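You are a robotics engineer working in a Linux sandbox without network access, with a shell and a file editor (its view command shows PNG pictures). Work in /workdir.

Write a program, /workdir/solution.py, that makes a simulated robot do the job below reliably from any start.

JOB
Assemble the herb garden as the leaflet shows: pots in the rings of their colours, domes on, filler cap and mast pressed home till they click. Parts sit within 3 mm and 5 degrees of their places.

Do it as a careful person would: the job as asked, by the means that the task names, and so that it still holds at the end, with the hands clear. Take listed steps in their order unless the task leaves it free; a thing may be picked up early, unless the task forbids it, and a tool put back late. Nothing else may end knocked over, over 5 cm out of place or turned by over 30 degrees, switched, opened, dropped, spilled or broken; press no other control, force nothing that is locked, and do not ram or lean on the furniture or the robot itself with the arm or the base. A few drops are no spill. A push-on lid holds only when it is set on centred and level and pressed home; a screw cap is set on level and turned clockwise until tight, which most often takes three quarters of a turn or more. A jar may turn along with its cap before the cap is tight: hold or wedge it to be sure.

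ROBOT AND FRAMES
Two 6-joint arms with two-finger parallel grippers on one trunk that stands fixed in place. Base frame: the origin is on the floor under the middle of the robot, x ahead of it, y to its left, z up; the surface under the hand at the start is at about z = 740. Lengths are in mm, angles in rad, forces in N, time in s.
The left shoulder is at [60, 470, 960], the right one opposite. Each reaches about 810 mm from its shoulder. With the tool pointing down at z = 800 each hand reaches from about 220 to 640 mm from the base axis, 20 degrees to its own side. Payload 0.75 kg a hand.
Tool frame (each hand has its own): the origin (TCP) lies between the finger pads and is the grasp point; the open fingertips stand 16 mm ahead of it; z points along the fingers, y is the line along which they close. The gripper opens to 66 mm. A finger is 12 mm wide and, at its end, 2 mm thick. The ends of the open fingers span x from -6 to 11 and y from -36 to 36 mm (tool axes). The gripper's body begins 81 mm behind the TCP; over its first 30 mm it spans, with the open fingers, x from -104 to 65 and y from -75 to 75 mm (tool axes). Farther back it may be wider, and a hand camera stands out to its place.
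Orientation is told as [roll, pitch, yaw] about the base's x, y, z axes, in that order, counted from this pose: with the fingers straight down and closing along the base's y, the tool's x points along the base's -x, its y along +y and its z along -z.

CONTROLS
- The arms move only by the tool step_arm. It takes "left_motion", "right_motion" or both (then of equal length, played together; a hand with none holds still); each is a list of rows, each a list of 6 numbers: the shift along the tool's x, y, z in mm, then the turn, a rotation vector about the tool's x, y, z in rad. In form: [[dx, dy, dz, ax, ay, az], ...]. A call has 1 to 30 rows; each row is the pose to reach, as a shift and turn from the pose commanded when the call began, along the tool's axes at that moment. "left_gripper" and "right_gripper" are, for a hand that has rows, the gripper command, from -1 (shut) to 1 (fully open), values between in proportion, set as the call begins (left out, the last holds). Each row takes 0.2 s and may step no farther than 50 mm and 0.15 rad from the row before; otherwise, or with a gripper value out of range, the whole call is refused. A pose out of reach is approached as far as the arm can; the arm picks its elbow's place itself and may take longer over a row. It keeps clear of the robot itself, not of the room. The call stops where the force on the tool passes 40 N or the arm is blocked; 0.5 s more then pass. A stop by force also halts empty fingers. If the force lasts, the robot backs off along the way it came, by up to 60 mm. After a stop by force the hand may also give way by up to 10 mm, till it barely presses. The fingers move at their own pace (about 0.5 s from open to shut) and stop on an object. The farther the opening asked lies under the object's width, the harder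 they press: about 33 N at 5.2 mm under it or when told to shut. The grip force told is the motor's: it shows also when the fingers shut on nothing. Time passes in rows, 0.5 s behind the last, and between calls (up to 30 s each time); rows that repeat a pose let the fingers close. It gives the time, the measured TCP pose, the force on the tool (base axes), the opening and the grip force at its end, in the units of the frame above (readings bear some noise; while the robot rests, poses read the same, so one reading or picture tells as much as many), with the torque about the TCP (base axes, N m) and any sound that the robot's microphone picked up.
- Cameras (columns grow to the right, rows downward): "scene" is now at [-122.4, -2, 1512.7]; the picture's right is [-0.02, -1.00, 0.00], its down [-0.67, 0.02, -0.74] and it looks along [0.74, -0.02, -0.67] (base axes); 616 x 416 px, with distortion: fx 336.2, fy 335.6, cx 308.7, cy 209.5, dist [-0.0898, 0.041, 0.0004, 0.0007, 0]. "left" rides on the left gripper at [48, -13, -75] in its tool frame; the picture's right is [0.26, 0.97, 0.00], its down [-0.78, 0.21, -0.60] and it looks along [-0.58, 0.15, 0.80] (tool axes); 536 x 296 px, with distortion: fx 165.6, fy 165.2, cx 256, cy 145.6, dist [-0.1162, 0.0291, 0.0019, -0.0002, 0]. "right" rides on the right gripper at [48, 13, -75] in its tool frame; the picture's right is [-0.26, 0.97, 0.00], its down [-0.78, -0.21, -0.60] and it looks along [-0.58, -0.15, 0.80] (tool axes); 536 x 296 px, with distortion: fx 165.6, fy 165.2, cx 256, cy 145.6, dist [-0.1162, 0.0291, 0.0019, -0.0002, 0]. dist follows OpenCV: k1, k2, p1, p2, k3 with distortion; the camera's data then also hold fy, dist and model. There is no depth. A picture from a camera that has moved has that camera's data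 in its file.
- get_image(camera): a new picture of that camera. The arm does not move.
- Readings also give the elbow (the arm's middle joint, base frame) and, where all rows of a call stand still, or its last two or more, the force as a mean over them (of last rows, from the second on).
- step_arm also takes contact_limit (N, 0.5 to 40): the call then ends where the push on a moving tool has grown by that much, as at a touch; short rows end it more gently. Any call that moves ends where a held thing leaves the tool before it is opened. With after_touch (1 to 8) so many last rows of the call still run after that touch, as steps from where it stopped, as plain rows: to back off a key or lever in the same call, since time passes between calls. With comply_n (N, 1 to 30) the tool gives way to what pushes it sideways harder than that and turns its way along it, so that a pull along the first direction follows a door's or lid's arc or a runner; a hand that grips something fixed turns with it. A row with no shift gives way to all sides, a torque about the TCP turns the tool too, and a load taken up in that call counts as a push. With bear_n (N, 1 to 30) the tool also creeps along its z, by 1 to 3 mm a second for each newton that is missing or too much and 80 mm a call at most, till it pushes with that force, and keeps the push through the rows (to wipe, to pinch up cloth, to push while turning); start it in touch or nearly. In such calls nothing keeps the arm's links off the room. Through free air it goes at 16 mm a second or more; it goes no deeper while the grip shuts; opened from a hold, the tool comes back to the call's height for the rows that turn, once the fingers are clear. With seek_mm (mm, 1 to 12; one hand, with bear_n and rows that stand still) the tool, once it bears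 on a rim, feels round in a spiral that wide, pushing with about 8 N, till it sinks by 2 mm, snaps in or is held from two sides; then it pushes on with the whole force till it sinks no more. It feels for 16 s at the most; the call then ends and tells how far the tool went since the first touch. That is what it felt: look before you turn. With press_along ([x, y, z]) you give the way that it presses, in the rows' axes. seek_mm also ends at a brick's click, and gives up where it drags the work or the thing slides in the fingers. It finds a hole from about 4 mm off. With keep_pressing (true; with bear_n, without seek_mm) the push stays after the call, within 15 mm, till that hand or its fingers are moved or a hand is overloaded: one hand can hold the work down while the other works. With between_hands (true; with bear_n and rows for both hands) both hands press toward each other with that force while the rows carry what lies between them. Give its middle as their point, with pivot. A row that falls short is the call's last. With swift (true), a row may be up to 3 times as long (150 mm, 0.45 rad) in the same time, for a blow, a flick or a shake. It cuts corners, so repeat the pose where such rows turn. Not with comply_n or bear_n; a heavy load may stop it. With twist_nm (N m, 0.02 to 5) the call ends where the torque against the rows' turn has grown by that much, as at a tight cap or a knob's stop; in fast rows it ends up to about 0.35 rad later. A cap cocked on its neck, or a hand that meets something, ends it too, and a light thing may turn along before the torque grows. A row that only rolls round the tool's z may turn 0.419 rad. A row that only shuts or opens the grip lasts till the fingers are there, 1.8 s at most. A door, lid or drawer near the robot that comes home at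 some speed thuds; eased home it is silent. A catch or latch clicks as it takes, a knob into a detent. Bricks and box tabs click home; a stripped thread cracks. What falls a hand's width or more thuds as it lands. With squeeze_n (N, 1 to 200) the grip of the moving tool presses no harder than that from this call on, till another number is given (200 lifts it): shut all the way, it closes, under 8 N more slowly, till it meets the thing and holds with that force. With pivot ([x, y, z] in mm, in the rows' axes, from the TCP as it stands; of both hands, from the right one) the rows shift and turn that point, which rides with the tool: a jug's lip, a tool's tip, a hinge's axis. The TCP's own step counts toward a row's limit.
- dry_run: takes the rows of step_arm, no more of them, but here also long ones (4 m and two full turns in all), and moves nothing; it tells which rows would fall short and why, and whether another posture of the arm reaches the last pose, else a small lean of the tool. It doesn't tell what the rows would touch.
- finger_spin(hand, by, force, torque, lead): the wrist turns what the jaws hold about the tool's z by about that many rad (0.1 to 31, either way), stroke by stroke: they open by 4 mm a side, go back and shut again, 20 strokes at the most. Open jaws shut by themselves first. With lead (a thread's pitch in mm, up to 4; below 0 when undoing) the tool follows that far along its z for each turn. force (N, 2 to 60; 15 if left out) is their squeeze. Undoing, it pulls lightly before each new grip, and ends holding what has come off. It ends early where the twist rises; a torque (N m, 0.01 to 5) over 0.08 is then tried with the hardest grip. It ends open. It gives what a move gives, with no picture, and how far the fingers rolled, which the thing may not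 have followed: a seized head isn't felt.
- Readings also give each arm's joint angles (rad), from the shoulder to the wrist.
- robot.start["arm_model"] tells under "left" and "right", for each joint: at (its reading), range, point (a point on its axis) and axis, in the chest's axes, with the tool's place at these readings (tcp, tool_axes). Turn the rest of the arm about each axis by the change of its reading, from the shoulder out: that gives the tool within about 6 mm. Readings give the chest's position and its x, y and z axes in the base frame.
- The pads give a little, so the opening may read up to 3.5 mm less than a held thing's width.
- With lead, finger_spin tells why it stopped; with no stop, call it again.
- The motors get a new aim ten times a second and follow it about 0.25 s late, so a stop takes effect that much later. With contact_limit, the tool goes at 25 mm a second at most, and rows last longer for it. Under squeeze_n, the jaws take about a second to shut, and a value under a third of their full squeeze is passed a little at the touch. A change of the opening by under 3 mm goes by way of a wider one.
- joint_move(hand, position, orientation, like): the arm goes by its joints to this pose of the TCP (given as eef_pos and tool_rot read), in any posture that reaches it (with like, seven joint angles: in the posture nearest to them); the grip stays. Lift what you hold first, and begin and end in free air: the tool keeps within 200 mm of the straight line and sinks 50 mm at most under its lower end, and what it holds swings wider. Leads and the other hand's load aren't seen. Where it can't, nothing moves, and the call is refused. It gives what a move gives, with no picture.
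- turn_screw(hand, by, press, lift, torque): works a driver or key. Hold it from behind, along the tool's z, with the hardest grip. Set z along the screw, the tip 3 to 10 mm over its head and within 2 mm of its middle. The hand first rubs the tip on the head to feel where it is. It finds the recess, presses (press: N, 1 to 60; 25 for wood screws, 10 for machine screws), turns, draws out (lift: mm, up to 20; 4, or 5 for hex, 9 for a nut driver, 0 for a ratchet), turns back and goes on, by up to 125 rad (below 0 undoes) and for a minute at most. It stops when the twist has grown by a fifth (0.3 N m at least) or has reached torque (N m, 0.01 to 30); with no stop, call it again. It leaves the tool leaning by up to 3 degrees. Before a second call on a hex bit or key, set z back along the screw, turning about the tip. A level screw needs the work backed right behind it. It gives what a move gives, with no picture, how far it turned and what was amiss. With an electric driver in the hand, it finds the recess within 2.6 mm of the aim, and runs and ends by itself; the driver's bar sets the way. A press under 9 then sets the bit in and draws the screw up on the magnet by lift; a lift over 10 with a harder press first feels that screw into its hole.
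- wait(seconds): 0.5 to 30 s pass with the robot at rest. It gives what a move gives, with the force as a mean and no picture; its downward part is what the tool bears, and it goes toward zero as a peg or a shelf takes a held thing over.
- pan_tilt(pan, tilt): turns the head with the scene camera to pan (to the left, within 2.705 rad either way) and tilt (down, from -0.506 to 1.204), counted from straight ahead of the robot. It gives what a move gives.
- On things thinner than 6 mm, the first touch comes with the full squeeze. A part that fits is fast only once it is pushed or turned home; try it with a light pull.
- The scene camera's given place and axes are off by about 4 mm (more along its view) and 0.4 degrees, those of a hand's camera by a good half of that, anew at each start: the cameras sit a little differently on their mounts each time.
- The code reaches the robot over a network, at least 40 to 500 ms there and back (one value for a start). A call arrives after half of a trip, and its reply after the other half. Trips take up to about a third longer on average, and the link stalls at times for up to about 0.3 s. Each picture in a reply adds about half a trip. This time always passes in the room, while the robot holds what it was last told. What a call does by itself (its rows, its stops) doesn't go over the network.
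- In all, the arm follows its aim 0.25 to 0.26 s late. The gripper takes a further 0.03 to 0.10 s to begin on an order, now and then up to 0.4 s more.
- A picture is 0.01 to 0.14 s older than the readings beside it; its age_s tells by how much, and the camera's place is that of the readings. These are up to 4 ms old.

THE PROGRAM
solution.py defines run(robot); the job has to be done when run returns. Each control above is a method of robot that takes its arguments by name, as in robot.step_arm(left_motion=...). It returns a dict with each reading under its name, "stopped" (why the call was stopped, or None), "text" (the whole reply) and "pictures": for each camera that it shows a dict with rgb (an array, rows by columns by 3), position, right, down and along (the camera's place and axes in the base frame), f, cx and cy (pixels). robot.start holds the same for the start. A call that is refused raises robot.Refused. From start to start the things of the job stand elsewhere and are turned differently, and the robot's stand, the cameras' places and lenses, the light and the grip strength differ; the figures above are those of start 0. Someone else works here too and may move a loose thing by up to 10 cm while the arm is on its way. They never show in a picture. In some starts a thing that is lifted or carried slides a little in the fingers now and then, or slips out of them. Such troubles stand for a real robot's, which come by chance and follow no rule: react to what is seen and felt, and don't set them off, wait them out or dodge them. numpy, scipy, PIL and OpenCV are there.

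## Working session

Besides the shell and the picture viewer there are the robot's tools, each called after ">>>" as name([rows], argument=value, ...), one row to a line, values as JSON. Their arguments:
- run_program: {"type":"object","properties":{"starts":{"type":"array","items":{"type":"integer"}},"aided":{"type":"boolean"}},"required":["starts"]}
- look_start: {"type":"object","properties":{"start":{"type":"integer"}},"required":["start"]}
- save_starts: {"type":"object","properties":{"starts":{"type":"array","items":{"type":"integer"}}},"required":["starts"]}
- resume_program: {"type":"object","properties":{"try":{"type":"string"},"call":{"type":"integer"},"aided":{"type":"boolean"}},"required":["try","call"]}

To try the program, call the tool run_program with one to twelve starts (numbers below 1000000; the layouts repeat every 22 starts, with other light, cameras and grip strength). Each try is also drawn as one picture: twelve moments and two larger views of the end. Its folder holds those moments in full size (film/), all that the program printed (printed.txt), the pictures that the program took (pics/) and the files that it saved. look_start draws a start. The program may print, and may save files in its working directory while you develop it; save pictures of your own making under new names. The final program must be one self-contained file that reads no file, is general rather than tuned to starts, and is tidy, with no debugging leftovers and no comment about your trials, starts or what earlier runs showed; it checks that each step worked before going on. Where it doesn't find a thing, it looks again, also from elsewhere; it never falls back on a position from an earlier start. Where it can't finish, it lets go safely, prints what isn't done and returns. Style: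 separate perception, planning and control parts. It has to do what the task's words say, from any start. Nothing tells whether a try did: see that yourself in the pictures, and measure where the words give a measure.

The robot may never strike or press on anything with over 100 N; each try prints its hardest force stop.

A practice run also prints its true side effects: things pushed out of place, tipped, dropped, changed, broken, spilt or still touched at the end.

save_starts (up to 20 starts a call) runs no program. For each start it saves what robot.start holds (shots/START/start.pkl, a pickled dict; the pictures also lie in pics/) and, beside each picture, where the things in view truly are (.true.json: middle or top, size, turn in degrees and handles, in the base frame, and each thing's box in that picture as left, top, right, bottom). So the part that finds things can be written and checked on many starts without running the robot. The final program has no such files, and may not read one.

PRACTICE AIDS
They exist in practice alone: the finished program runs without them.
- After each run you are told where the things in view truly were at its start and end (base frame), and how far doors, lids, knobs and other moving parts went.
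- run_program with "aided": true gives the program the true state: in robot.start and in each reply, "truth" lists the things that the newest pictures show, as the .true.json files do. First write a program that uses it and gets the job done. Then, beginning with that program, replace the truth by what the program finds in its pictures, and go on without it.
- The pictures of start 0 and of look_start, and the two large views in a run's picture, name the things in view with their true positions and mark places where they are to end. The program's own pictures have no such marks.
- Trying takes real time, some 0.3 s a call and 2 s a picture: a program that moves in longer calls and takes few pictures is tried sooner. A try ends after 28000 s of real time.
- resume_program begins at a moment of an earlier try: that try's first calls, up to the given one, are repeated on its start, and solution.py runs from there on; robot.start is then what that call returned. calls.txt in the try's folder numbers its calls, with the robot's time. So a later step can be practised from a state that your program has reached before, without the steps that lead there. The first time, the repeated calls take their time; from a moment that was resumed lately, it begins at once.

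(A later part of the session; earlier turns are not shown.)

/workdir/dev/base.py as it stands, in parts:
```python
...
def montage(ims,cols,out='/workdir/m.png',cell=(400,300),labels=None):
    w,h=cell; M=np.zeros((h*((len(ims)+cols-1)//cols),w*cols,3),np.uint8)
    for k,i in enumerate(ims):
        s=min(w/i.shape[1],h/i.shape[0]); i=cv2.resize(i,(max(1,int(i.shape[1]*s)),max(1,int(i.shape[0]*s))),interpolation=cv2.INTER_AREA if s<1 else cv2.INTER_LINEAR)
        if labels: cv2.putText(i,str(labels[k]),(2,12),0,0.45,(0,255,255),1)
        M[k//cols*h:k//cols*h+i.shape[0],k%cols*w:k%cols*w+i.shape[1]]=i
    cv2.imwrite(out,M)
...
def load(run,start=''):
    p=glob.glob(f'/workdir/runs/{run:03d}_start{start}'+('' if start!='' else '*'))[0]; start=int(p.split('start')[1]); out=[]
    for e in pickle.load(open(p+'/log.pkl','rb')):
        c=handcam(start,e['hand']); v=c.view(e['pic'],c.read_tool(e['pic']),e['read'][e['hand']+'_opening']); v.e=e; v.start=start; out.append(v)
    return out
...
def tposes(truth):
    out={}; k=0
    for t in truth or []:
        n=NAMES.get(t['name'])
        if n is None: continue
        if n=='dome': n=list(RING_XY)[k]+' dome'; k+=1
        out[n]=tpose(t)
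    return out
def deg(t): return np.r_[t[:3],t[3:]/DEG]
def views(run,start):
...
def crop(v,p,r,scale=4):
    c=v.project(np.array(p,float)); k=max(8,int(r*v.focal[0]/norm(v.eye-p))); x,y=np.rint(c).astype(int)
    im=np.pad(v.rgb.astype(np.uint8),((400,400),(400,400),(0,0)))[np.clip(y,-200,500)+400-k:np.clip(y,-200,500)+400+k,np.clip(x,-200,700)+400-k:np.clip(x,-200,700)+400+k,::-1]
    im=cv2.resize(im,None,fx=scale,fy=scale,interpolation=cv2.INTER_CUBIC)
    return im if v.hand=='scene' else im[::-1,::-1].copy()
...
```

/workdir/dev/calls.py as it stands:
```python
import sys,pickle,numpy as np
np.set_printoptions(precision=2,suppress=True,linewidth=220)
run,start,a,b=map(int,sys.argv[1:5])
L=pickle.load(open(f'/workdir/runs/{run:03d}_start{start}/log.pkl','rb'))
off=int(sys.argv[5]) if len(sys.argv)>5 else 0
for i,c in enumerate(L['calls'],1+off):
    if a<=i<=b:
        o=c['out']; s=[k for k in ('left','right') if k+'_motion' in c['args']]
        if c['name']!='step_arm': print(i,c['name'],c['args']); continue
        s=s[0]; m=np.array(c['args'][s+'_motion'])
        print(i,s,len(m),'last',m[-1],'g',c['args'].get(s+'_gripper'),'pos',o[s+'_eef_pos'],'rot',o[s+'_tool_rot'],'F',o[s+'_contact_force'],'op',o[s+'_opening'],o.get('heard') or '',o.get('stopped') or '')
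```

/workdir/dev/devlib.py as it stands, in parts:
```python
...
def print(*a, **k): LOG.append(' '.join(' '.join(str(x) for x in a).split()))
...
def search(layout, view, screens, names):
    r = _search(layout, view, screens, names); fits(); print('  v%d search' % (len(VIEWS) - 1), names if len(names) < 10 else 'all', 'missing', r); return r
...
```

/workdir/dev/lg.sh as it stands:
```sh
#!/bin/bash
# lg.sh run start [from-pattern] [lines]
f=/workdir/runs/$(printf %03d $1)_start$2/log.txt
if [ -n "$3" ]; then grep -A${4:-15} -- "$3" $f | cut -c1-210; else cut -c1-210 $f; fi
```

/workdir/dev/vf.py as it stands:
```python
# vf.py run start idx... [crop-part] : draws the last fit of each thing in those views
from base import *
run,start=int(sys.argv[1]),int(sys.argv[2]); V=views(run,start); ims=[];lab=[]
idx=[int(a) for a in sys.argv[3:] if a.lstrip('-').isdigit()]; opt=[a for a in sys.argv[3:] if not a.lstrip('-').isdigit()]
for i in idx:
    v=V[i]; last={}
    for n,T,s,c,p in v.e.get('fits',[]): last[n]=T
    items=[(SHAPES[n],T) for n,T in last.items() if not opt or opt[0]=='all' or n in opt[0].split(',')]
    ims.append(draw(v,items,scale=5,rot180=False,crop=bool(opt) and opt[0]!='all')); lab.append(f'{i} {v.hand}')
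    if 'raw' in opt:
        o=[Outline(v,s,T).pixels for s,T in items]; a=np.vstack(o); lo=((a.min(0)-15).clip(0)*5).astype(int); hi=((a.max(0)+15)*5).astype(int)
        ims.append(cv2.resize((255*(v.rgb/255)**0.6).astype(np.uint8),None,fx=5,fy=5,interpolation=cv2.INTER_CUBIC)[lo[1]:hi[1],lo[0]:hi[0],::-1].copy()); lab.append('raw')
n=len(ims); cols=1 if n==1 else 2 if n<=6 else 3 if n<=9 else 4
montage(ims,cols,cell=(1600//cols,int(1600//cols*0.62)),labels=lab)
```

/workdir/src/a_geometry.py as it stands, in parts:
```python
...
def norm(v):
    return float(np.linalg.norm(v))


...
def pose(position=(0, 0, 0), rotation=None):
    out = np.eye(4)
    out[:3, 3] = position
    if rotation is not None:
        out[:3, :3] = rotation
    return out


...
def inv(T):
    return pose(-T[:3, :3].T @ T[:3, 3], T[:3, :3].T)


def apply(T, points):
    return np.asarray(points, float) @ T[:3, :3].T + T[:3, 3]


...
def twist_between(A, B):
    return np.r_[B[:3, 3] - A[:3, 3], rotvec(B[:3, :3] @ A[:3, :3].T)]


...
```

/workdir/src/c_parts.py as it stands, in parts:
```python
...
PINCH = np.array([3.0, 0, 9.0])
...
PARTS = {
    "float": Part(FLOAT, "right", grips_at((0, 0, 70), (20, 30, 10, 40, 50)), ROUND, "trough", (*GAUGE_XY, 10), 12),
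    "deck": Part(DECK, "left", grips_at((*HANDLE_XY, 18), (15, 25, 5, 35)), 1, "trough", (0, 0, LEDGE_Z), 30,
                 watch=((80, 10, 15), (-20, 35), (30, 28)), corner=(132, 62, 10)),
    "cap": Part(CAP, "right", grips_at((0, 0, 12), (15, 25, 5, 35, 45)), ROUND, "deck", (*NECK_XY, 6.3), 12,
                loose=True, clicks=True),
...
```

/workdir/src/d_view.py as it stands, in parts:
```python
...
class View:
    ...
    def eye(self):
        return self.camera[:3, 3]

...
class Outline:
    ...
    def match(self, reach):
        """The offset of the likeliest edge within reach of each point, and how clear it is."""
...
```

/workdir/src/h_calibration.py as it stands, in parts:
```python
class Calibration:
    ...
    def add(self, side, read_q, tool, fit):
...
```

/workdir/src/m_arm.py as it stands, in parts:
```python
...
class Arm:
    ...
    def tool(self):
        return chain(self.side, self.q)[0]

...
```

```bash
cd /workdir && python - <<'E'
import glob,re,numpy as np
ent={'float':12,'deck':30,'cap':12,'pot':46,'dome':8,'mast':50,'lamp':30}
for f in sorted(glob.glob('runs/0*/log.txt')):
    if not re.search('01[89]|02',f[5:8]): continue
    first=False
    for l in open(f):
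        m=re.match('== (.*):',l)
        if m: step=m[1].rstrip('0123456789'); first=True
        m=re.match(r'v\d+ off \[(.*?)\] rot \[(.*?)\]',l)
        if m and first:
            first=False; o=np.array(m[1].split(),float); r=np.array(m[2].split(),float); e=ent[step.split()[-1]]+22
            if abs(o[2]-e)>7 or np.abs(r[:2]).max()>4: print(f[5:-8],step,o-(0,0,e),r)
E
dev/lg.sh 22 107 "== lamp" 16; for s in 101 108 109; do grep seated runs/022_start$s/log.txt | cut -c1-70 | tr '\n' ';'; echo;  tail -2 runs/022_start$s/log.txt | head -1 | sed 's/TRUE//g;s/tilt//g'; done
```

```text
019_start15 lamp [ 2.62 -0.36 -7.18] [ 0.08 -1.19 -0.13]
019_start6 lamp [  2.45  -7.26 -21.22] [ 3.72 -3.09 -0.54]
019_start8 mast [  4.16  -8.26 -21.13] [-0.87  0.   -0.26]
019_start9 lamp [ 1.77 -0.74 -7.76] [-0.05  0.45 -0.32]
== lamp: call 410, t=749
v188 close_in lamp [-0.42 0.09 0.53 -0.33 -0.45 -0.12] lean 49 lamp 0.93/166 | lamp 0.88/178 | lamp 0.87/147
v189 holds lamp opening 23.6 tilt 1.0 slip [ 1.03 -0.08 0.06] 0.5 lamp 0.91/127
v190 holds lamp opening 23.6 tilt 0.4 slip [0.1 0.05 0.01] 0.2 lamp 0.91/128
v191 off [ 1.2 -1. 49.09] rot [-0.08 0.05 0.06] F [-1.0, 0.9, -0.2] trough 0.75/125 | mast 0.93/131 | lamp 0.85/159 TRUE [ 3.13 -0.15 49. ] tilt 0
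v192 off [ 2.06 -0.68 48.61] rot [-0.09 -0.04 -0.14] F [-0.5, 1.2, 0.0] trough 0.73/162 | mast 0.85/147 | lamp 0.71/125 | lamp 0.71/125 TRUE [ 3.13 -0.15 48. ] tilt 0
v193 holds lamp opening 23.6 tilt 0.3 slip [ 0.05 0.31 -0.01] 0.1 lamp 0.91/127
v194 off [ 1.11 -0.03 40.02] rot [-0.05 0.17 -0.04] F [-0.7, 0.4, -0.2] trough 0.73/160 | mast 0.84/143 | lamp 0.63/118 | lamp 0.63/117 TRUE [ 2.72 0.77 39. ] tilt 0
v195 off [ 0.04 0.45 33.54] rot [-0.02 0.02 0.07] F [-0.6, -0.2, 0.4] trough 0.74/161 | mast 0.84/140 | lamp 0.65/124 | lamp 0.64/123 TRUE [ 1.4 1.27 32. ] tilt 0
v196 off [ 0.05 0.86 32.22] rot [0.01 0.1 0.19] F [0.2, 0.3, 0.3] trough 0.65/70 | mast 0.93/118 | lamp 0.82/152 TRUE [ 0.49 0.87 31. ] tilt 0
v197 holds lamp opening 23.6 tilt 17.0 slip [ 0.91 -0.35 -1.9 ] 16.9 lamp 0.68/99 | lamp 0.86/122 | lamp 0.86/122
v198 off [ 1.07 2.81 19.09] rot [ -0.1 -17.69 0.17] F [-2.9, 1.8, 5.8] trough 0.60/56 | mast 0.93/118 | lamp 0.83/153 TRUE [ 1.71 -1.87 17. ] tilt 18
v199 holds lamp opening 23.6 tilt 1.2 slip [ 0.09 0.01 -0.02] 1.3 lamp 0.88/125
v200 off [0.24 0.74 3.19] rot [-0.79 -1.17 0.16] F [-3.5, 5.9, -2.4] trough 0.62/58 | mast 0.92/83 | lamp 0.91/161 TRUE [-0.02 -0.45 2. ] tilt 2
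v201 seated [-0.18 0.68 -0.59 1.33 -0.91 0.6 ] trough 0.61/55 | mast 0.93/82 | lamp 0.88/190
The herb garden is assembled.
{'float': '', 'deck': 'TRUE [0.11 1.04 0. ] tilt 0', 'cap': 'TRUE [-0.4 0.67 0.2 ] tilt 0', 'green pot': 'TRUE [ 0.11 1.9 -0.5 ] tilt 0', 'yellow pot': 'TRUE [-0.09 1.64 -0.5 ] tilt 0', 'purple pot': 'TRUE [-0.
v20 seated [-0.59 0.28 0.58 -0.12 0.24 -0. ] trough 0.92/221 | float 0;v45 seated [ 0.67 0.67 0.33 -0.04 -0.34 0.07] trough 0.70/258 | deck 0;v64 seated [ 0.1 -0.29 0.09 -0.12 -0.04 0. ] trough 0.95/172 | deck 0.;v74 seated [ 0.1 0.58 0.08 0.13 0.02 -0. ] trough 0.95/197 | deck 0.97;v85 seated [ 0.2 0.12 0.3 -0.13 0.02 0. ] trough 0.96/217 | deck 0.98/;v101 seated [-0.04 0.31 0.74 0.07 0.41 0. ] trough 0.95/155 | deck 1.0;v117 seated [-1.19 0.81 0.03 0.11 0.38 0. ] trough 0.95/188 | deck 0.9;v132 seated [ 0.29 -0.06 1.05 0.13 0.69 0. ] trough 0.95/210 | deck 0.;v166 seated [ 0.13 0.79 -0.37 1.03 -1.13 0.75] trough 0.61/71 | mast 0;
{'float': ' [-0.54 -0.47 0. ]  0', 'deck': ' [-1.21 1.54 0. ]  0', 'cap': ' [-1.32 0.27 0.2 ]  0', 'green pot': ' [-0.8 1.49 -0.5 ]  0', 'yellow pot': ' [-2.33 1.74 -0.5 ]  0', 'purple pot': ' [-2.13 0.56 -0.5 ]  0', 'green dome': ' [-2.12 2. -0.2 ]  0', 'yellow dome': ' [-2.33 1.74 -0.2 ]  0', 'purple dome': ' [-1.72 -0.35 -0.2 ]  0', 'mast': ' [-0.05 -0.56 0. ]  0', 'lamp': ' [-0.02 -0.45 -1. ]  2'}
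v30 seated [-0.44 0.55 0.12 -0.18 -0.61 -0. ] trough 0.85/115 | float ;v59 seated [ 0.74 0.78 -0.09 0.11 -0.45 -0. ] trough 0.68/255 | deck 0;v88 seated [ 0.53 -0.08 -0.33 -0.22 -0.23 -0. ] trough 0.95/167 | deck;v99 seated [-0.75 0.1 0.09 -0.16 0.15 0. ] trough 0.96/204 | deck 0.99;v110 seated [-0.35 -0.16 -0.19 -0.33 -0.4 0. ] trough 0.94/229 | deck ;v127 seated [-1.15 -0.21 0.32 -0. 0.36 -0. ] trough 0.97/142 | deck 0.;v137 seated [-0.84 0.62 0.18 0.74 0.65 -0. ] trough 0.95/181 | deck 0.;v149 seated [-0.72 -0.48 0.71 0.61 0.27 0. ] trough 0.96/232 | deck 0.;v200 seated [-0.52 0.55 -0.79 1.36 -0.86 -0.34] trough 0.73/86 | mast ;
{'float': '', 'deck': ' [-1.15 -0.15 0. ]  0', 'cap': ' [-1.06 -0.12 0.2 ]  0', 'green pot': ' [-1.11 0.04 -0.5 ]  0', 'yellow pot': ' [-1.8 0.63 -0.5 ]  0', 'purple pot': ' [-1.11 -0.52 -0.5 ]  0', 'green dome': ' [-3.06 -0.37 -0.2 ]  0', 'yellow dome': ' [-1.6 -0.34 -0.2 ]  0', 'purple dome': ' [-2.08 -0.73 -0.2 ]  0', 'mast': ' [0.53 0.13 0. ]  0', 'lamp': ' [-0.16 -0.39 -1. ]  2'}
v23 seated [-0.05 0.69 0.15 -0.21 -0.41 -0. ] trough 0.92/212 | float ;v49 seated [ 0.68 0.4 -0.1 0.21 -0.29 -0.03] trough 0.83/281 | deck 0.;v77 seated [-0. -0.89 -0.04 -0.37 0.1 0. ] trough 0.94/178 | deck 1.00;v92 seated [ 0.22 0.48 -0.24 0.03 -0.13 -0. ] trough 0.94/204 | deck 0;v104 seated [-0.29 0.5 0.1 -0.2 -0.42 0. ] trough 0.96/240 | deck 1.00;v117 seated [ 0.05 0.33 0.49 0.01 0.39 -0. ] trough 0.95/148 | deck 1.;v135 seated [-2.06 0.41 0.19 0.36 0.68 0. ] trough 0.93/201 | deck 0.9;v150 seated [-0.18 0.47 0.9 0.39 -0.26 -0. ] trough 0.95/235 | deck 0.;v193 seated [ 0.18 0.31 -0.24 1.03 -0.83 -0.31] trough 0.82/9 | mast 0;
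{'float': '', 'deck': ' [-1.3 1.52 0. ]  0', 'cap': ' [-0.78 0.69 0.2 ]  0', 'green pot': ' [-2.06 2.14 -0.5 ]  0', 'yellow pot': ' [-2.07 0.99 -0.5 ]  0', 'purple pot': ' [-1.04 1.82 -0.5 ]  0', 'green dome': ' [-1.06 2.12 -0.2 ]  0', 'yellow dome': ' [-2.07 0.99 -0.2 ]  0', 'purple dome': ' [-1.04 1.82 -0.2 ]  0', 'mast': ' [ 0.22 0.51 -0. ]  0', 'lamp': ' [-0.48 0.01 -1. ]  2'}
```

```bash
cd /workdir/dev && cat > t2.py <<'E'
exec(open('base.py').read())
import collections
run=int(sys.argv[1]); acc=collections.defaultdict(list)
for p in sorted(glob.glob(f'../runs/{run:03d}_*')):
    L=pickle.load(open(p+'/log.pkl','rb')); seen=set()
    for e in L['views']:
        if e['hand']!='scene' or not e['truth']: continue
        tag=e['tag'] if e is not L['views'][-1] else 'end'
        if tag in seen: continue
        seen.add(tag); W=tposes(e['truth'])
        if 'trough' not in W: continue
        S={'trough':W['trough']}
        for n,part in PARTS.items():
            S[n]=S[part.base]@part.seat
            c=[W[m] for m in W if (m==n if 'dome' not in n else 'dome' in m)]
            if c:
                o=min((apply(inv(S[n]),T[:3,3]) for T in c),key=norm)
                if norm(o[:2])<6: acc[n,tag].append(o[:2])
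for n in PARTS:
    print(n,' | '.join('%s %s'%(t[:8],np.round(np.mean(v,0),1)) for (m,t),v in acc.items() if m==n and len(v)>5 and t in('cap','green pot','green dome','yellow dome','mast','end')), 'sd',np.std(acc[n,'end'],0))
E
python t2.py 22
```

```text
float cap [-0.  -0.7] | green po [ 0.  -0.5] | green do [-0.  -0.7] | yellow d [ 0.  -0.5] | mast [-0.  -0.7] | end [ 0.1 -0.2] sd [0.38 0.32]
deck cap [0.5 0.4] | green po [0.4 0.1] | green do [0.2 0. ] | yellow d [-0.5  0.4] | mast [-0.7  0.6] | end [-0.7  0.7] sd [0.5  0.54]
cap green po [ 0.3 -0.1] | green do [ 0.1 -0. ] | yellow d [-0.7  0.2] | mast [-0.8  0.6] | end [-0.7  0.6] sd [0.46 0.75]
green pot green do [ 0.2 -0.2] | yellow d [-1.1  0.6] | mast [-1.2  0.6] | end [-1.2  0.7] sd [0.62 0.86]
yellow pot green do [ 0.1 -0.1] | yellow d [-0.6  0.5] | mast [-1.3  1. ] | end [-1.2  1. ] sd [0.82 0.6 ]
purple pot green do [0.1 0.2] | yellow d [-0.6  0.5] | mast [-1.3  0.7] | end [-1.3  0.7] sd [0.66 0.75]
green dome yellow d [-0.8  0.7] | mast [-1.3  0.8] | end [-1.3  0.8] sd [0.85 0.97]
yellow dome mast [-1.1  0.8] | end [-1.1  0.8] sd [0.85 0.7 ]
purple dome mast [-1.1  0.5] | end [-1.1  0.5] sd [0.7 0.8]
mast end [ 0.2 -0.3] sd [0.51 0.37]
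lamp end [ 0.3 -0.3] sd [0.45 0.21]
```

```bash
cd /workdir/dev && cat > t3.py <<'E'
exec(open('base.py').read())
V=views(22,102)
ims=[cv2.resize(V[i].rgb.astype(np.uint8)[::-1,::-1,::-1],None,fx=1.3,fy=1.3) for i in (189,190)]
ims.append(crop(V[191],(585,270,750),150,5))
montage(ims,2,cell=(700,390))
for i in (189,190): print(deg(twist_between(np.eye(4),inv(V[i].W['lamp'])@V[i].tool@pose(PINCH))))
E
python t3.py; python calls.py 22 102 421 431; ./lg.sh 19 6 "== lamp" 8; cat ../src/b_shape.py
```

```text
[-20.74 -39.12  13.88   0.39 137.7   -0.54]
[-21.91 -38.7   15.33   0.77 138.68  -1.67]
421 get_image {'camera': 'left'}
422 left 2 last [-12.01   3.28 -10.13  -0.     0.     0.01] g None pos [686.9, 296.9, 756.6] rot [-0.003, -0.709, -1.04] F [-2.9, 0.3, 1.6] op 62.1  
423 left 3 last [0. 0. 0. 0. 0. 0.] g -1.0 pos [686.2, 297.2, 756.7] rot [-0.01, -0.705, -1.038] F [-2.9, 0.1, 0.3] op 41.5  
424 left 6 last [-35.53  -1.36 -42.2   -0.    -0.     0.01] g None pos [682.2, 297.5, 793.3] rot [-0.021, -0.698, -1.03] F [8.9, -0.5, -5.0] op 41.5  
425 get_image {'camera': 'left'}
426 left 2 last [ 1.09 -4.66 -2.32  0.01  0.   -0.01] g None pos [677.3, 297.7, 795.1] rot [-0.037, -0.689, -1.021] F [9.5, -0.1, -4.4] op 41.5  
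427 left 28 last [-226.54 -395.78 -111.06    0.64   -0.01    0.73] g None pos [653.7, 298.6, 1005.5] rot [-0.033, -0.693, -1.023] F [0.8, -0.6, 1.9] op 0.0 thud stopped in row 11 (left hand): the held thing left the tool; the commanded pose is now the measured one
428 wait {'seconds': 0.5}
429 wait {'seconds': 0.5}
430 left 3 last [0. 0. 0. 0. 0. 0.] g -0.6363636363636364 pos [653.3, 298.1, 1001.3] rot [-0.035, -0.695, -1.021] F [2.4, 0.5, 2.1] op 11.8  
431 left 5 last [-31.01  -4.6  -68.22  -0.04  -0.04   0.02] g None pos [643.3, 312.3, 1045.3] rot [-0.033, -0.707, -1.017] F [-0.6, -0.3, -1.9] op 11.8  
== lamp: call 429, t=715
v201 close_in lamp [ 1.81 0.67 1.77 -0.02 -0.23 0.2 ] lean 55 lamp 0.90/163 | lamp 0.81/156 | lamp 0.77/115 | lamp 0.75/104 | lamp 0.75/105
v202 holds lamp opening 23.3 tilt 0.4 lamp 0.86/105
v203 holds lamp opening 23.3 tilt 0.4 lamp 0.85/103
v204 off [ 3.77 -2.01 46.18] rot [0.12 0.74 0.37] F [0.2, -1.4, 0.7] trough 0.68/78 | mast 0.80/126 | lamp 0.93/149 TRUE [ 6.08 -2. 46. ] tilt 1
v205 off [ 5.5 -2.07 46.13] rot [-0.22 0.3 0.01] F [0.2, -1.4, 0.7] trough 0.78/156 | mast 0.92/154 | lamp 0.67/120 | lamp 0.67/120 TRUE [ 7.04 -1.71 44. ] tilt 0
v206 off [-0.75 -0.71 35.78] rot [0.34 0.38 0.01] F [2.8, -6.6, -1.6] trough 0.76/152 | mast 0.90/144 | lamp 0.60/107 | lamp 0.60/108 TRUE [ 1.08 0.66 37. ] tilt 1
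v207 off [ 0.13 -0.28 35.47] rot [-0.13 0.21 -0.15] F [0.7, -1.4, 0.1] trough 0.76/150 | mast 0.94/148 | lamp 0.63/114 | lamp 0.64/115 TRUE [ 2.04 0.95 36. ] tilt 0
v208 off [-0.89 0.12 28.3 ] rot [ 0.04 -1.07 -0.14] F [-3.8, 2.4, 9.0] trough 0.74/146 | mast 0.90/145 | lamp 0.70/131 | lamp 0.70/132 TRUE [ 2.04 0.95 28. ] tilt 1
--
== lamp1: call 496, t=823
v224 holds lamp opening 23.1 tilt 0.8 lamp 0.89/116
v225 off [ 2.58 2.42 49.25] rot [ 0.33 -0.25 0.26] F [1.1, -1.3, 0.5] trough 0.68/78 | mast 0.79/130 | lamp 0.88/134 TRUE [ 5.57 3.07 49. ] tilt 1
v226 off [ 3.9 2.32 49.24] rot [ 0.12 -0.54 0.01] F [1.1, -1.3, 0.5] trough 0.75/140 | mast 0.87/149 | lamp 0.68/118 | lamp 0.68/118 TRUE [ 5.87 2.12 48. ] tilt 1
v227 off [-0.62 0.94 36.33] rot [ 0.81 0.34 -0.2 ] F [2.4, -6.8, -1.4] trough 0.76/142 | mast 0.87/145 | lamp 0.66/119 | lamp 0.67/120 TRUE [ 1.75 1.91 38. ] tilt 1
v228 off [-1.86 -0.68 33.69] rot [ 0.24 0.36 -0. ] F [2.9, -6.3, -1.1] trough 0.76/142 | mast 0.88/148 | lamp 0.69/128 | lamp 0.68/126 TRUE [ 1.08 0.66 35. ] tilt 1
v229 off [-0.53 0.73 34.62] rot [-0.17 -0.08 0.12] F [-1.9, 6.0, -2.5] trough 0.76/143 | mast 0.88/144 | lamp 0.68/126 | lamp 0.68/126 TRUE [ 2.7 2.2 35. ] tilt 0
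v230 off [-0.97 0.3 26.89] rot [-0.1 -3.07 0. ] F [-3.2, 1.4, 11.0] trough 0.76/142 | mast 0.92/143 | lamp 0.69/135 | lamp 0.69/135 TRUE [ 2.04 0.95 27. ] tilt 3
v231 off [-0.32 -1.65 37.37] rot [-0.05 0.07 0.11] F [-1.6, 5.9, -2.0] trough 0.76/142 | mast 0.94/152 | lamp 0.65/118 | lamp 0.64/116 TRUE [ 3.29 0.28 37. ] tilt 0
--
== lamp2: call 532, t=886
v239 holds lamp opening 23.4 tilt 25.0 lamp 0.69/98 | lamp 0.72/102
v240 off [ 2.45 -7.26 30.78] rot [ 3.72 -3.09 -0.54] F [-2.8, 6.6, -3.0] trough 0.61/72 | mast 0.77/125 | lamp 0.81/129 TRUE [-0.91 -3.09 41. ] tilt 3
v241 off [ 3.76 -2.69 14.28] rot [ 3.03 -18.24 -0.46] F [-2.8, 6.6, -3.0] trough 0.75/147 | mast 0.93/158 | lamp 0.11/16 | lamp 0.27/44 | lamp 0.36/56 TRUE [ 0.05 -2.8 41. ] tilt 3
SETBACK the lamp is not seen in the hand trough 0.76/148 | mast 0.94/153 | lamp 0.23/40 | lamp 0.30/40


# ======================================================================
# Part models
# ======================================================================

# Weights on log(red, green, blue): the value drops when one leaves a face of that colour.
TINT = {
    "bright": (1.0, 1.0, 1.0),
    "dark": (-0.7, -0.7, -0.7),
    "pale": (5.0, -4.0, 0.0),
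    "green": (-2.0, 2.5, -1.2),
    "yellow": (1.0, 0.7, -1.7),
    "purple": (1.0, -2.4, 1.2),
    "blue": (-1.5, 0.0, 1.5),
    "orange": (2.0, -0.8, -1.2),
    "any": (0.0, 0.0, 0.0),
}


class Shape:
    """The edges that a camera can see on a part, and the solids that make it up.

    The part's origin is the middle of its foot, with z up.
    """

    def __init__(self, spacing):
        self.spacing = spacing
        self.edges = []
        self.creases = []
        self.flanks = []
        self.solids = []
        self.marks = []

    def _add(self, points, tangents, outward, tint, weight):
        points, tangents, outward, tint = np.broadcast_arrays(
            points, tangents, outward, np.array(TINT[tint]))
        return np.c_[points, tangents, outward, tint, np.full(len(points), weight)]

    def _segment(self, a, b, outward, tint, weight):
        a, b = np.array(a, float), np.array(b, float)
        count = max(3, int(norm(b - a) / self.spacing))
        points = a + (b - a) * (np.arange(count)[:, None] + 0.5) / count
        return self._add(points, unit(b - a), outward, tint, weight)

    def line(self, a, b, outward, tint, weight=1.0):
        """The border of a face with that tint; outward points away from the face."""
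        self.edges.append(self._segment(a, b, outward, tint, weight))

    def rectangle(self, xs, ys, z, tint, side=1, corner=1.0, weight=1.0):
        """A level rectangle with the tinted face inside (side 1) or outside (side -1)."""
        for x, y, sign in zip(xs, ys, (-side, side)):
            self.line((x, ys[0] + corner, z), (x, ys[1] - corner, z), sign * X, tint, weight)
            self.line((xs[0] + corner, y, z), (xs[1] - corner, y, z), sign * Y, tint, weight)

    def block(self, xs, ys, zs, tint, rounding=0.0, weight=1.0, ridged=False):
        """A solid box. Unless it is ridged, its faces look alike and only its outline shows."""
        limits = np.array([xs, ys, zs]) + np.array([rounding, -rounding])
        for along, i, j in itertools.product(range(3), (0, 1), (0, 1)):
            first, second = (along + 1) % 3, (along + 2) % 3
            ends = limits.T.copy()
            ends[:, first], ends[:, second] = limits[first, i], limits[second, j]
            faces = np.eye(3)[[first, second]] * [[2 * i - 1], [2 * j - 1]]
            self.creases.append((self._segment(*ends, faces.sum(0), tint, weight), faces, rounding, ridged))
        self.solids.append(box(*limits + 0.7 * np.array([-rounding, rounding])))

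    def circle(self, radius, z, tint, side=1, centre=(0, 0), weight=1.0):
        count = max(16, int(2 * np.pi * radius / self.spacing))
        turns = np.arange(count) * 2 * np.pi / count
        radial = np.c_[np.cos(turns), np.sin(turns), 0 * turns]
        self.edges.append(self._add(radial * radius + (*centre, z), np.cross(Z, radial),
                                    side * radial, tint, weight))

    def flank(self, low, high, tint, centre=(0, 0), weight=1.0):
        """The two outlines of a cone between two (radius, height) pairs."""
        self.flanks.append((low, high, tint, np.array([*centre, 0.0]), weight))

    def mark(self, colour, weight, *points):
        """Points at which a picture shows that colour; with a weight below zero, where it does not."""
        self.marks.append((colour, weight, np.vstack(points).astype(float)))

    def seen_from(self, eye):
        """Rows of point, tangent, outward direction, tint and weight, and which are in sight."""
        rows = list(self.edges)
        for edge, faces, rounding, ridged in self.creases:
            facing = unit(faces @ (eye - edge[0, :3]))
            if facing.prod() < 0 or (ridged and facing.min() > 0.3):
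                rows.append(np.c_[edge[:, :3] + rounding * unit(np.abs(facing[::-1]) @ faces), edge[:, 3:]])
        for (r0, z0), (r1, z1), tint, centre, weight in self.flanks:
            off = eye - centre
            radius_at_eye = r0 + (r1 - r0) * (off[2] - z0) / (z1 - z0)
            spread = np.arccos(np.clip(radius_at_eye / max(norm(off[:2]), 1e-6), -1, 1))
            for sign in (-1, 1):
                angle = np.arctan2(off[1], off[0]) + sign * spread
                radial = np.array([np.cos(angle), np.sin(angle), 0])
                rows.append(self._segment(centre + radial * r0 + Z * z0, centre + radial * r1 + Z * z1,
                                          radial, tint, weight * (0.05 < spread < np.pi - 0.05)))
        rows = np.vstack(rows)
        return rows, ~self.hides(rows[:, :3], eye, -0.4) & (rows[:, 12] > 0)

    def hull_points(self):
        """Points on the solids, close enough together to test for contact."""
        points = [solid.points for solid in self.solids]
        for solid in self.solids:
            points += [np.linspace(a, b, int(norm(b - a) / 15) + 2)
                       for a, b in itertools.combinations(solid.points, 2)
                       if len(solid.points) == 8 and np.count_nonzero(a - b) == 1]
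        return np.unique(np.vstack(points), axis=0)

    def width_at(self, point, direction):
        """How thick the shape is along a line through the point."""
        steps = np.arange(-40, 40, 0.5)
        line = point + np.outer(steps, direction)
        return 0.5 * np.any([solid.distance(line) < 0 for solid in self.solids], axis=0).sum()

    def hides(self, points, eye, grow):
        hidden = np.zeros(len(points), bool)
        for solid in self.solids:
            hidden |= solid.hides(points, eye, grow)
        return hidden
```

View /workdir/m.png

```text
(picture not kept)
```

```bash
cd /workdir && cat src/d_view.py; sed -n 1,150p src/a_geometry.py | grep -v '^$' | head -130
```

```text
# ======================================================================
# Perception
# ======================================================================

class View:
    """One picture, the pose of its camera, and what stands in front of the things."""

    def __init__(self, picture, camera=None):
        self.rgb = np.asarray(picture["rgb"], np.float32)
        self.light = (self.rgb / 255) ** 2
        self.camera = self.camera_of(picture) if camera is None else camera
        self.focal = np.array([picture["f"], picture.get("fy", picture["f"])], float)
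        self.centre = np.array([picture["cx"], picture["cy"]], float)
        self.dist = np.array(picture.get("dist", np.zeros(5)), float)
        self.blocked = np.zeros(self.rgb.shape[:2], bool)
        self.screens = []

    @staticmethod
    def camera_of(picture):
        u, _, v = np.linalg.svd(np.column_stack([picture[k] for k in ("right", "down", "along")]))
        return pose(picture["position"], u @ v)

    @property
    def eye(self):
        return self.camera[:3, 3]

    def project(self, points):
        local = (points - self.eye) @ self.camera[:3, :3]
        flat = (local[..., :2] / np.maximum(local[..., 2:], 1e-3)).clip(-4, 4)
        x, y = flat[..., 0], flat[..., 1]
        k1, k2, p1, p2, k3 = self.dist
        r2 = x * x + y * y
        gain = 1 + r2 * (k1 + r2 * (k2 + r2 * k3))
        return self.centre + self.focal * np.stack([x * gain + 2 * p1 * x * y + p2 * (r2 + 2 * x * x),
                                                    y * gain + 2 * p2 * x * y + p1 * (r2 + 2 * y * y)], -1)

    def on_plane(self, pixels, z):
        """Where the rays through the pixels meet the level plane at height z."""
        flat = (np.asarray(pixels, float).reshape(-1, 1, 2) - self.centre) / self.focal
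        flat = cv2.undistortPointsIter(flat, np.eye(3), self.dist, None, None, (1, 30, 0))[:, 0]
        rays = np.c_[flat, np.ones(len(flat))] @ self.camera[:3, :3].T
        return self.eye + rays * (z - self.eye[2]) / np.minimum(rays[:, 2:], -1e-3)

    def sight_slack(self, point):
        """One picture tells well whether two things line up sideways, less well in height, and poorly in depth."""
        sight = point - self.eye
        return np.c_[np.r_[0.1 * sight, 0, 0, 0], np.r_[1.5 * unit(np.cross(np.cross(sight, Z), sight)), 0, 0, 0]]

    def is_open(self, pixels):
        column, row = np.moveaxis(np.rint(pixels).astype(int), -1, 0)
        height, width = self.blocked.shape
        inside = (column > 1) & (column < width - 2) & (row > 1) & (row < height - 2)
        return inside & ~self.blocked[row.clip(0, height - 1), column.clip(0, width - 1)]

    def sample(self, image, pixels):
        shape = pixels.shape[:-1]
        grid = pixels.astype(np.float32).reshape(len(pixels), -1, 2)
        values = cv2.remap(image, grid, None, cv2.INTER_LINEAR, borderMode=cv2.BORDER_REPLICATE)
        return values.reshape(*shape, *image.shape[2:])


class Outline:
    """The edge points of a posed shape that a view can show."""

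    def __init__(self, view, shape, T):
        self.view, self.T = view, T
        rows, seen = shape.seen_from(apply(inv(T), view.eye))
        points = apply(T, rows[:, :3])
        seen &= view.is_open(view.project(points))
        for screen, where in view.screens:
            back = inv(where)
            seen &= ~screen.hides(apply(back, points), apply(back, view.eye), 1.0)
        self.index = np.flatnonzero(seen)
        rows, self.points = rows[seen], points[seen]
        self.pixels = view.project(self.points)
        self.flow = np.stack([view.project(self.points + 0.05 * a) - self.pixels for a in (X, Y, Z)], -1) / 0.05
        tangent, outward = (np.einsum("nij,nj->ni", self.flow, rows[:, k:k + 3] @ T[:3, :3].T) for k in (3, 6))
        self.tint = rows[:, 9:12]
        self.weight = rows[:, 12] * (shape.spacing * np.linalg.norm(tangent, axis=1) / 2).clip(0.2, 1)
        normal = unit(tangent[:, ::-1] * (1, -1))
        self.normal = normal * np.where((normal * outward).sum(1) < 0, -1, 1)[:, None]

    def __len__(self):
        return len(self.points)

    def jacobian(self):
        """How far each point moves across its edge for a small twist of the pose."""
        push = np.einsum("ni,nij->nj", self.normal, self.flow)
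        return np.c_[push, np.cross(self.points - self.T[:3, 3], push)]

    def responses(self, reach):
        """Offsets across the edge, and at each one the edge's likeness and slope."""
        offsets = np.arange(-reach - 2, reach + 2.01, 0.5)
        line = self.pixels[:, None] + offsets[:, None] * self.normal[:, None]
        along = self.normal[:, None, ::-1] * (0.7, -0.7)
        light = sum(self.view.sample(self.view.light, line + k * along) for k in (-1, 0, 1)) / 3
        log = np.log(255 * np.sqrt(light) + 12)
        step = log[:, :-4] - log[:, 4:]
        drop = np.einsum("nsc,nc->ns", step, self.tint)
        drop = np.where(self.tint.any(1)[:, None], drop, 1.5 * np.linalg.norm(step, axis=2))
        likeness = (drop / (np.abs(drop) + 0.4)).clip(0) * self.view.is_open(line[:, 2:-2])
        slope = np.linalg.norm(light[:, 1:-3] - light[:, 3:-1], axis=2)
        level = np.sqrt(light[:, 2:-2].mean(2)) + 0.03
        return offsets[2:-2], likeness * slope / (slope + 0.05 * level), slope

    def match(self, reach):
        """The offset of the likeliest edge within reach of each point, and how clear it is."""
        offsets, likeness, slope = self.responses(reach)
        before, here, after = slope[:, :-2], slope[:, 1:-1], slope[:, 2:]
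        clarity = likeness[:, 1:-1] * ((here >= before) & (here > after))
        best = (clarity * np.exp(-0.5 * (offsets[1:-1] / reach) ** 2)).argmax(1)
        at = np.arange(len(best)), best
        bend = np.minimum(before[at] - 2 * here[at] + after[at], -1e-6)
        return offsets[1:-1][best] + (0.25 * (before[at] - after[at]) / bend).clip(-0.3, 0.3), clarity[at]


class Fit:
    """A pose, its root covariance, and the share and number of edge points that bear it out."""

    def __init__(self, T, slack=np.zeros((6, 6)), support=0.0, count=0):
        self.T, self.slack, self.support, self.count = T, slack, support, count

    def loosened(self, play):
        return Fit(self.T, np.linalg.cholesky(self.slack @ self.slack.T + play @ play.T))

    def carrying(self, relative, play):
        """What to expect of a thing that sits on this one, with some play."""
        T = self.T @ relative
        lever = np.eye(6)
        lever[:3, 3:] = np.cross(T[:3, 3] - self.T[:3, 3], np.eye(3))
        return Fit(T, lever @ self.slack).loosened(play)


def refine(views, shape, start, prior, reaches=(4, 3, 2, 1.5, 1.5)):
    """Fit the shape's edges from the start pose on, held loosely to the prior."""
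    T, fit = start, prior
    stiffness = np.linalg.inv(prior.slack @ prior.slack.T)
    for reach in reaches:
        outlines = [o for o in (Outline(view, shape, T) for view in views) if len(o)]
        if sum(map(len, outlines)) < 8:
            return Fit(prior.T, prior.slack)
        offset, clarity = np.hstack([o.match(reach) for o in outlines])
        jacobian = np.vstack([o.jacobian() for o in outlines])
        weight = np.hstack([o.weight for o in outlines])
        pull, step = stiffness @ twist_between(T, prior.T), np.zeros(6)
        for width in np.geomspace(reach * 0.6, max(0.4, reach * 0.25), 4):
            miss = offset - jacobian @ step
            trust = weight * clarity * (clarity > 0.08) / (1 + (miss / width) ** 2) ** 2 / 0.6 ** 2
            normal = jacobian.T @ (jacobian * trust[:, None]) + stiffness
            step = np.linalg.solve(normal, jacobian.T @ (trust * offset) + pull)
        T = nudged(T, step)
        good = (clarity > 0.15) & (np.abs(offset - jacobian @ step) < 0.9)
        slack = np.linalg.cholesky(np.linalg.inv(0.3 * normal + 0.7 * stiffness))
        fit = Fit(T, slack, float(weight @ good / weight.sum()), int(good.sum()))
    return fit


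def likely_starts(views, shape, prior, slack, count=4):
    """The few poses around the prior whose edges the pictures bear out best, by a random search."""
    draws = np.random.default_rng(0).normal(size=(3000, 6)) * np.linspace(0.2, 1.3, 3000)[:, None]
    tables = []
    for outline in (Outline(view, shape, prior) for view in views):
        if len(outline):
            gain = outline.jacobian() @ slack
            reach = int(np.clip(3 * np.linalg.norm(gain, axis=1).max(), 4, 40))
            table = cv2.GaussianBlur(outline.responses(reach)[1].astype(np.float32), (9, 1), 1.6)
            tables.append((gain, table * outline.weight[:, None]))
    if not tables:
        return [prior]

    def merit(samples):
        total = -0.1 * (samples ** 2).sum(1)
        for gain, table in tables:
            cell = np.rint(2 * samples @ gain.T + table.shape[1] // 2).astype(int).clip(0, table.shape[1] - 1)
            total += table[np.arange(len(table)), cell].sum(1)
        return total

    leaders = draws[np.argsort(-merit(draws))[:12]]
    for scale in (0.5, 0.3, 0.15, 0.08):
        trials = leaders[:, None] + scale * draws[::30]
        leaders = trials[np.arange(12), merit(trials.reshape(-1, 6)).reshape(12, -1).argmax(1)]
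    gain, chosen = np.vstack([gain for gain, _ in tables]), []
    for leader in leaders[np.argsort(-merit(leaders))]:
        if all(np.abs(gain @ (leader - other)).mean() > 1.2 for other in chosen):
            chosen.append(leader)
    return [nudged(prior, slack @ leader) for leader in chosen[:count]]


def locate(views, shape, prior):
    """The best fit of the shape near the prior."""
    def merit(fit):
        stray = np.linalg.solve(prior.slack, twist_between(prior.T, fit.T))
        return fit.support - 0.003 * stray @ stray

    starts = [prior.T] + likely_starts(views, shape, prior.T, prior.slack)
    return max((refine(views, shape, start, prior) for start in starts), key=merit)
"""Assembles the herb garden: float, deck, filler cap, pots, domes, mast, lamp.
The file has five parts: geometry, part models, perception, planning, control.
Lengths are in mm and angles in rad. A pose is a 4 x 4 matrix.
"""
import itertools
import re
import cv2
import numpy as np
from scipy.spatial import ConvexHull
from scipy.spatial.distance import cdist
from scipy.spatial.transform import Rotation
# ======================================================================
# Geometry
# ======================================================================
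TABLE_Z = 740.0
X, Y, Z = np.eye(3)
DEG = np.pi / 180
FINGERS_DOWN = np.diag([-1.0, 1, -1])
def norm(v):
    return float(np.linalg.norm(v))
def unit(v):
    v = np.asarray(v, float)
    return v / np.maximum(np.linalg.norm(v, axis=-1, keepdims=True), 1e-12)
def wrap(angle, period=2 * np.pi):
    return (angle + period / 2) % period - period / 2
def rot(vector):
    return cv2.Rodrigues(np.asarray(vector, float))[0]
def rotvec(matrix):
    return Rotation.from_matrix(matrix).as_rotvec()
def pose(position=(0, 0, 0), rotation=None):
    out = np.eye(4)
    out[:3, 3] = position
    if rotation is not None:
        out[:3, :3] = rotation
    return out
def upright(x, y, z=TABLE_Z, yaw=0.0):
    return pose((x, y, z), rot(Z * yaw))
def leaning(position, heading, lean, spin=0.0):
    """A tool pose whose fingers lean from straight down toward the heading."""
    return pose(position, rot(Z * heading) @ rot(-Y * lean) @ rot(Z * spin) @ FINGERS_DOWN)
def inv(T):
    return pose(-T[:3, :3].T @ T[:3, 3], T[:3, :3].T)
def apply(T, points):
    return np.asarray(points, float) @ T[:3, :3].T + T[:3, 3]
def shifted(T, vector):
    return pose(T[:3, 3] + vector, T[:3, :3])
def lifted(T, height):
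    return shifted(T, Z * height)
def nudged(T, twist):
    """T shifted by twist[:3] and turned about its origin by twist[3:] (outer axes)."""
    return pose(T[:3, 3] + twist[:3], rot(twist[3:]) @ T[:3, :3])
def twist_between(A, B):
    return np.r_[B[:3, 3] - A[:3, 3], rotvec(B[:3, :3] @ A[:3, :3].T)]
def yaw_of(T):
    return float(np.arctan2(T[1, 0] - T[0, 1], T[0, 0] + T[1, 1]))
def tilt_of(T):
    return float(np.arccos(np.clip(T[2, 2], -1, 1)))
def levelled(T, z=None):
    return upright(T[0, 3], T[1, 3], T[2, 3] if z is None else z, yaw_of(T))
def slack_of(shift, lift, tilt, yaw):
    """The root covariance of a pose from spreads in mm and degrees."""
    return np.diag([shift, shift, lift, tilt * DEG, tilt * DEG, yaw * DEG])
def turn_between(a, b):
    """The smallest rotation that takes direction a to direction b."""
    axis = np.cross(a, b)
    return rot(unit(axis) * np.arctan2(norm(axis), a @ b))
def lattice(xs, ys, zs):
    return np.array(list(itertools.product(xs, ys, zs)), float)
def hoop(radius, z, centre=(0, 0)):
    return [(centre[0] + radius * np.cos(a), centre[1] + radius * np.sin(a), z) for a in np.arange(10) * np.pi / 5]
class Solid:
    """A convex body, given by points on it."""
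    def __init__(self, points):
        self.points = np.asarray(points, float)
        self.low, self.high = self.points.min(0), self.points.max(0)
        planes = ConvexHull(self.points).equations
        self.planes = planes[np.unique(planes.round(4), axis=0, return_index=True)[1]]
    def distance(self, points):
        """A lower bound of each point's distance; below zero inside."""
        return (points @ self.planes[:, :3].T + self.planes[:, 3]).max(-1)
    def hides(self, points, eye, grow):
        start = self.planes[:, :3] @ eye + self.planes[:, 3] - grow
        rate = (points - eye) @ self.planes[:, :3].T
        rate = np.where(np.abs(rate) < 1e-9, 1e-9, rate)
        crossing = -start / rate
        enter = np.where(rate < 0, crossing, 0.0).max(1).clip(0)
        leave = np.where(rate > 0, crossing, 1.0).min(1).clip(None, 1)
        return enter < leave
def box(xs, ys, zs):
    return Solid(lattice(xs, ys, zs))
def lathe(profile, centre=(0, 0)):
    """The convex body of revolution through the (radius, height) pairs."""
    turns = np.arange(16) * np.pi / 8
    return Solid([(centre[0] + r * np.cos(a), centre[1] + r * np.sin(a), z)
                  for r, z in profile for a in turns])
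```

```bash
cd /workdir/dev && cat > t4.py <<'E'
exec(open('base.py').read())
import re
for p in sorted(glob.glob('../runs/02[02]_*')):
    run,st=map(int,re.findall(r'\d+',p[8:]))
    L=pickle.load(open(p+'/log.pkl','rb')); out=[]
    for i,e in enumerate(L['views']):
        if e['tag']=='lamp' and e['hand']=='left' and 'fits' in e and 'lamp' in tposes(e['truth']):
            W=tposes(e['truth'])['lamp']; f=[f for f in e['fits'] if f[0]=='lamp'][-1]
            if W[2,3]<742: out.append('%s %.2f'%(np.round(deg(twist_between(np.eye(4),inv(W)@f[1]))[[0,1,2,5]],1),f[2])); pin=apply(inv(f[1])@e['tool'],PINCH)
    if out: print(run,st,'pinch',pin.round(0),' | '.join(out))
E
python t4.py; python vf.py 22 102 186 187 189 190 all
```

```text
20 12 pinch [ 1.  6. 13.] [ 3.1 -2.2 -1.8 -1. ] 0.85 | [ 3.7 -1.4 -1.3 -1. ] 0.84 | [ 3.6 -1.5 -1.  -1. ] 0.84
20 3 pinch [ 0.  7. 15.] [ 0.3  0.  -0.4  0.2] 0.88 | [0.5 0.7 0.5 0.5] 0.87 | [0.6 1.2 0.7 0.6] 0.79 | [0.5 1.  0.7 0.5] 0.77 | [0.5 1.3 0.9 0.7] 0.77
20 6 pinch [ 0. 10. 14.] [ 6.5  1.7  0.2 -0.6] 0.93 | [ 7.   1.7  0.9 -0.5] 0.86 | [ 6.9  2.1  1.3 -0.4] 0.80 | [ 6.8  2.   1.4 -0.4] 0.75 | [ 6.7 -1.   2.  -1.9] 0.85
20 8 pinch [-32. -35.   9.] [ 0.5 -2.6 -3.1 -0.2] 0.81 | [-0.2 -2.9 -1.2 -0.3] 0.73 | [-1.9 -5.1  0.3 -0. ] 0.77 | [-2.2 -4.9  0.4  0. ] 0.76
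22 100 pinch [-1.  9. 14.] [ 2.9 -1.2 -1.3 -1.1] 0.91 | [ 3.3 -1.1 -0.9 -1.1] 0.92 | [ 3.5 -1.1 -0.9 -1. ] 0.90
22 101 pinch [-0.  9. 15.] [-3.9 -1.1 -0.6 -0.2] 0.85 | [-3.6 -1.4  0.  -0.2] 0.91 | [-3.7 -1.8 -0.1 -0.1] 0.87
22 102 pinch [-31. -36.  10.] [10.9 -4.   3.1 -0.5] 0.92 | [11.  -3.6  3.3 -0.7] 0.90 | [10.8 -3.7  3.6 -0.9] 0.71 | [12.1 -2.9  3.  -0.3] 0.64 | [10.5 -3.9  3.5 -0.5] 0.69
22 104 pinch [-0.  9. 12.] [-1.  -1.5 -0.  -0.5] 0.87 | [-1.  -1.7  0.3 -0.6] 0.91 | [-0.9 -0.9  0.7 -0.3] 0.85 | [-1.  -1.3  0.5 -0.4] 0.86 | [-0.9 -1.3  0.7 -0.3] 0.86
22 105 pinch [ 1.  9. 13.] [ 8.9  6.7  2.6 -0. ] 0.86 | [ 8.8  7.1  3.3 -0.1] 0.94 | [8.6 7.5 3.8 0.1] 0.85
22 106 pinch [ 0.  9. 13.] [-0.9 -7.6  0.8  1.2] 0.88 | [-1.1 -7.1  1.5  1.1] 0.92 | [-0.9 -6.8  1.8  1.3] 0.83
22 107 pinch [-0.  9. 14.] [2.3 2.2 0.  0.4] 0.93 | [2.2 2.8 0.7 0.3] 0.88 | [2.4 2.4 1.4 0.5] 0.87
22 108 pinch [-1.  8. 11.] [-7.8 -5.7  0.9  0.6] 0.88 | [-8.  -5.2  1.7  0.5] 0.85 | [-7.2 -5.5  2.3  0.7] 0.82 | [-7.6 -6.1  2.5  0.6] 0.82 | [-7.6 -5.2  2.3  0.8] 0.86
22 109 pinch [-0. 10. 13.] [ 6.6  4.6 -0.1 -0.9] 0.89 | [ 6.9  4.7  0.5 -1. ] 0.89 | [ 6.8  4.8  0.7 -0.9] 0.82 | [ 6.8  4.6  0.4 -0.9] 0.84
22 110 pinch [ 1.  9. 15.] [-4.7 -1.4  2.   1. ] 0.90 | [-4.4 -1.3  2.6  1.2] 0.88 | [-4.1 -1.5  2.9  1.2] 0.85
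22 111 pinch [-2.  6. 13.] [1.1 0.6 1.3 0.5] 0.89 | [1.2 0.6 1.9 0.3] 0.85 | [ 1.2 -0.6  1.9  0.4] 0.79 | [0.8 0.6 2.3 0.4] 0.84 | [ 1.  -0.7  2.2  0.3] 0.81
```

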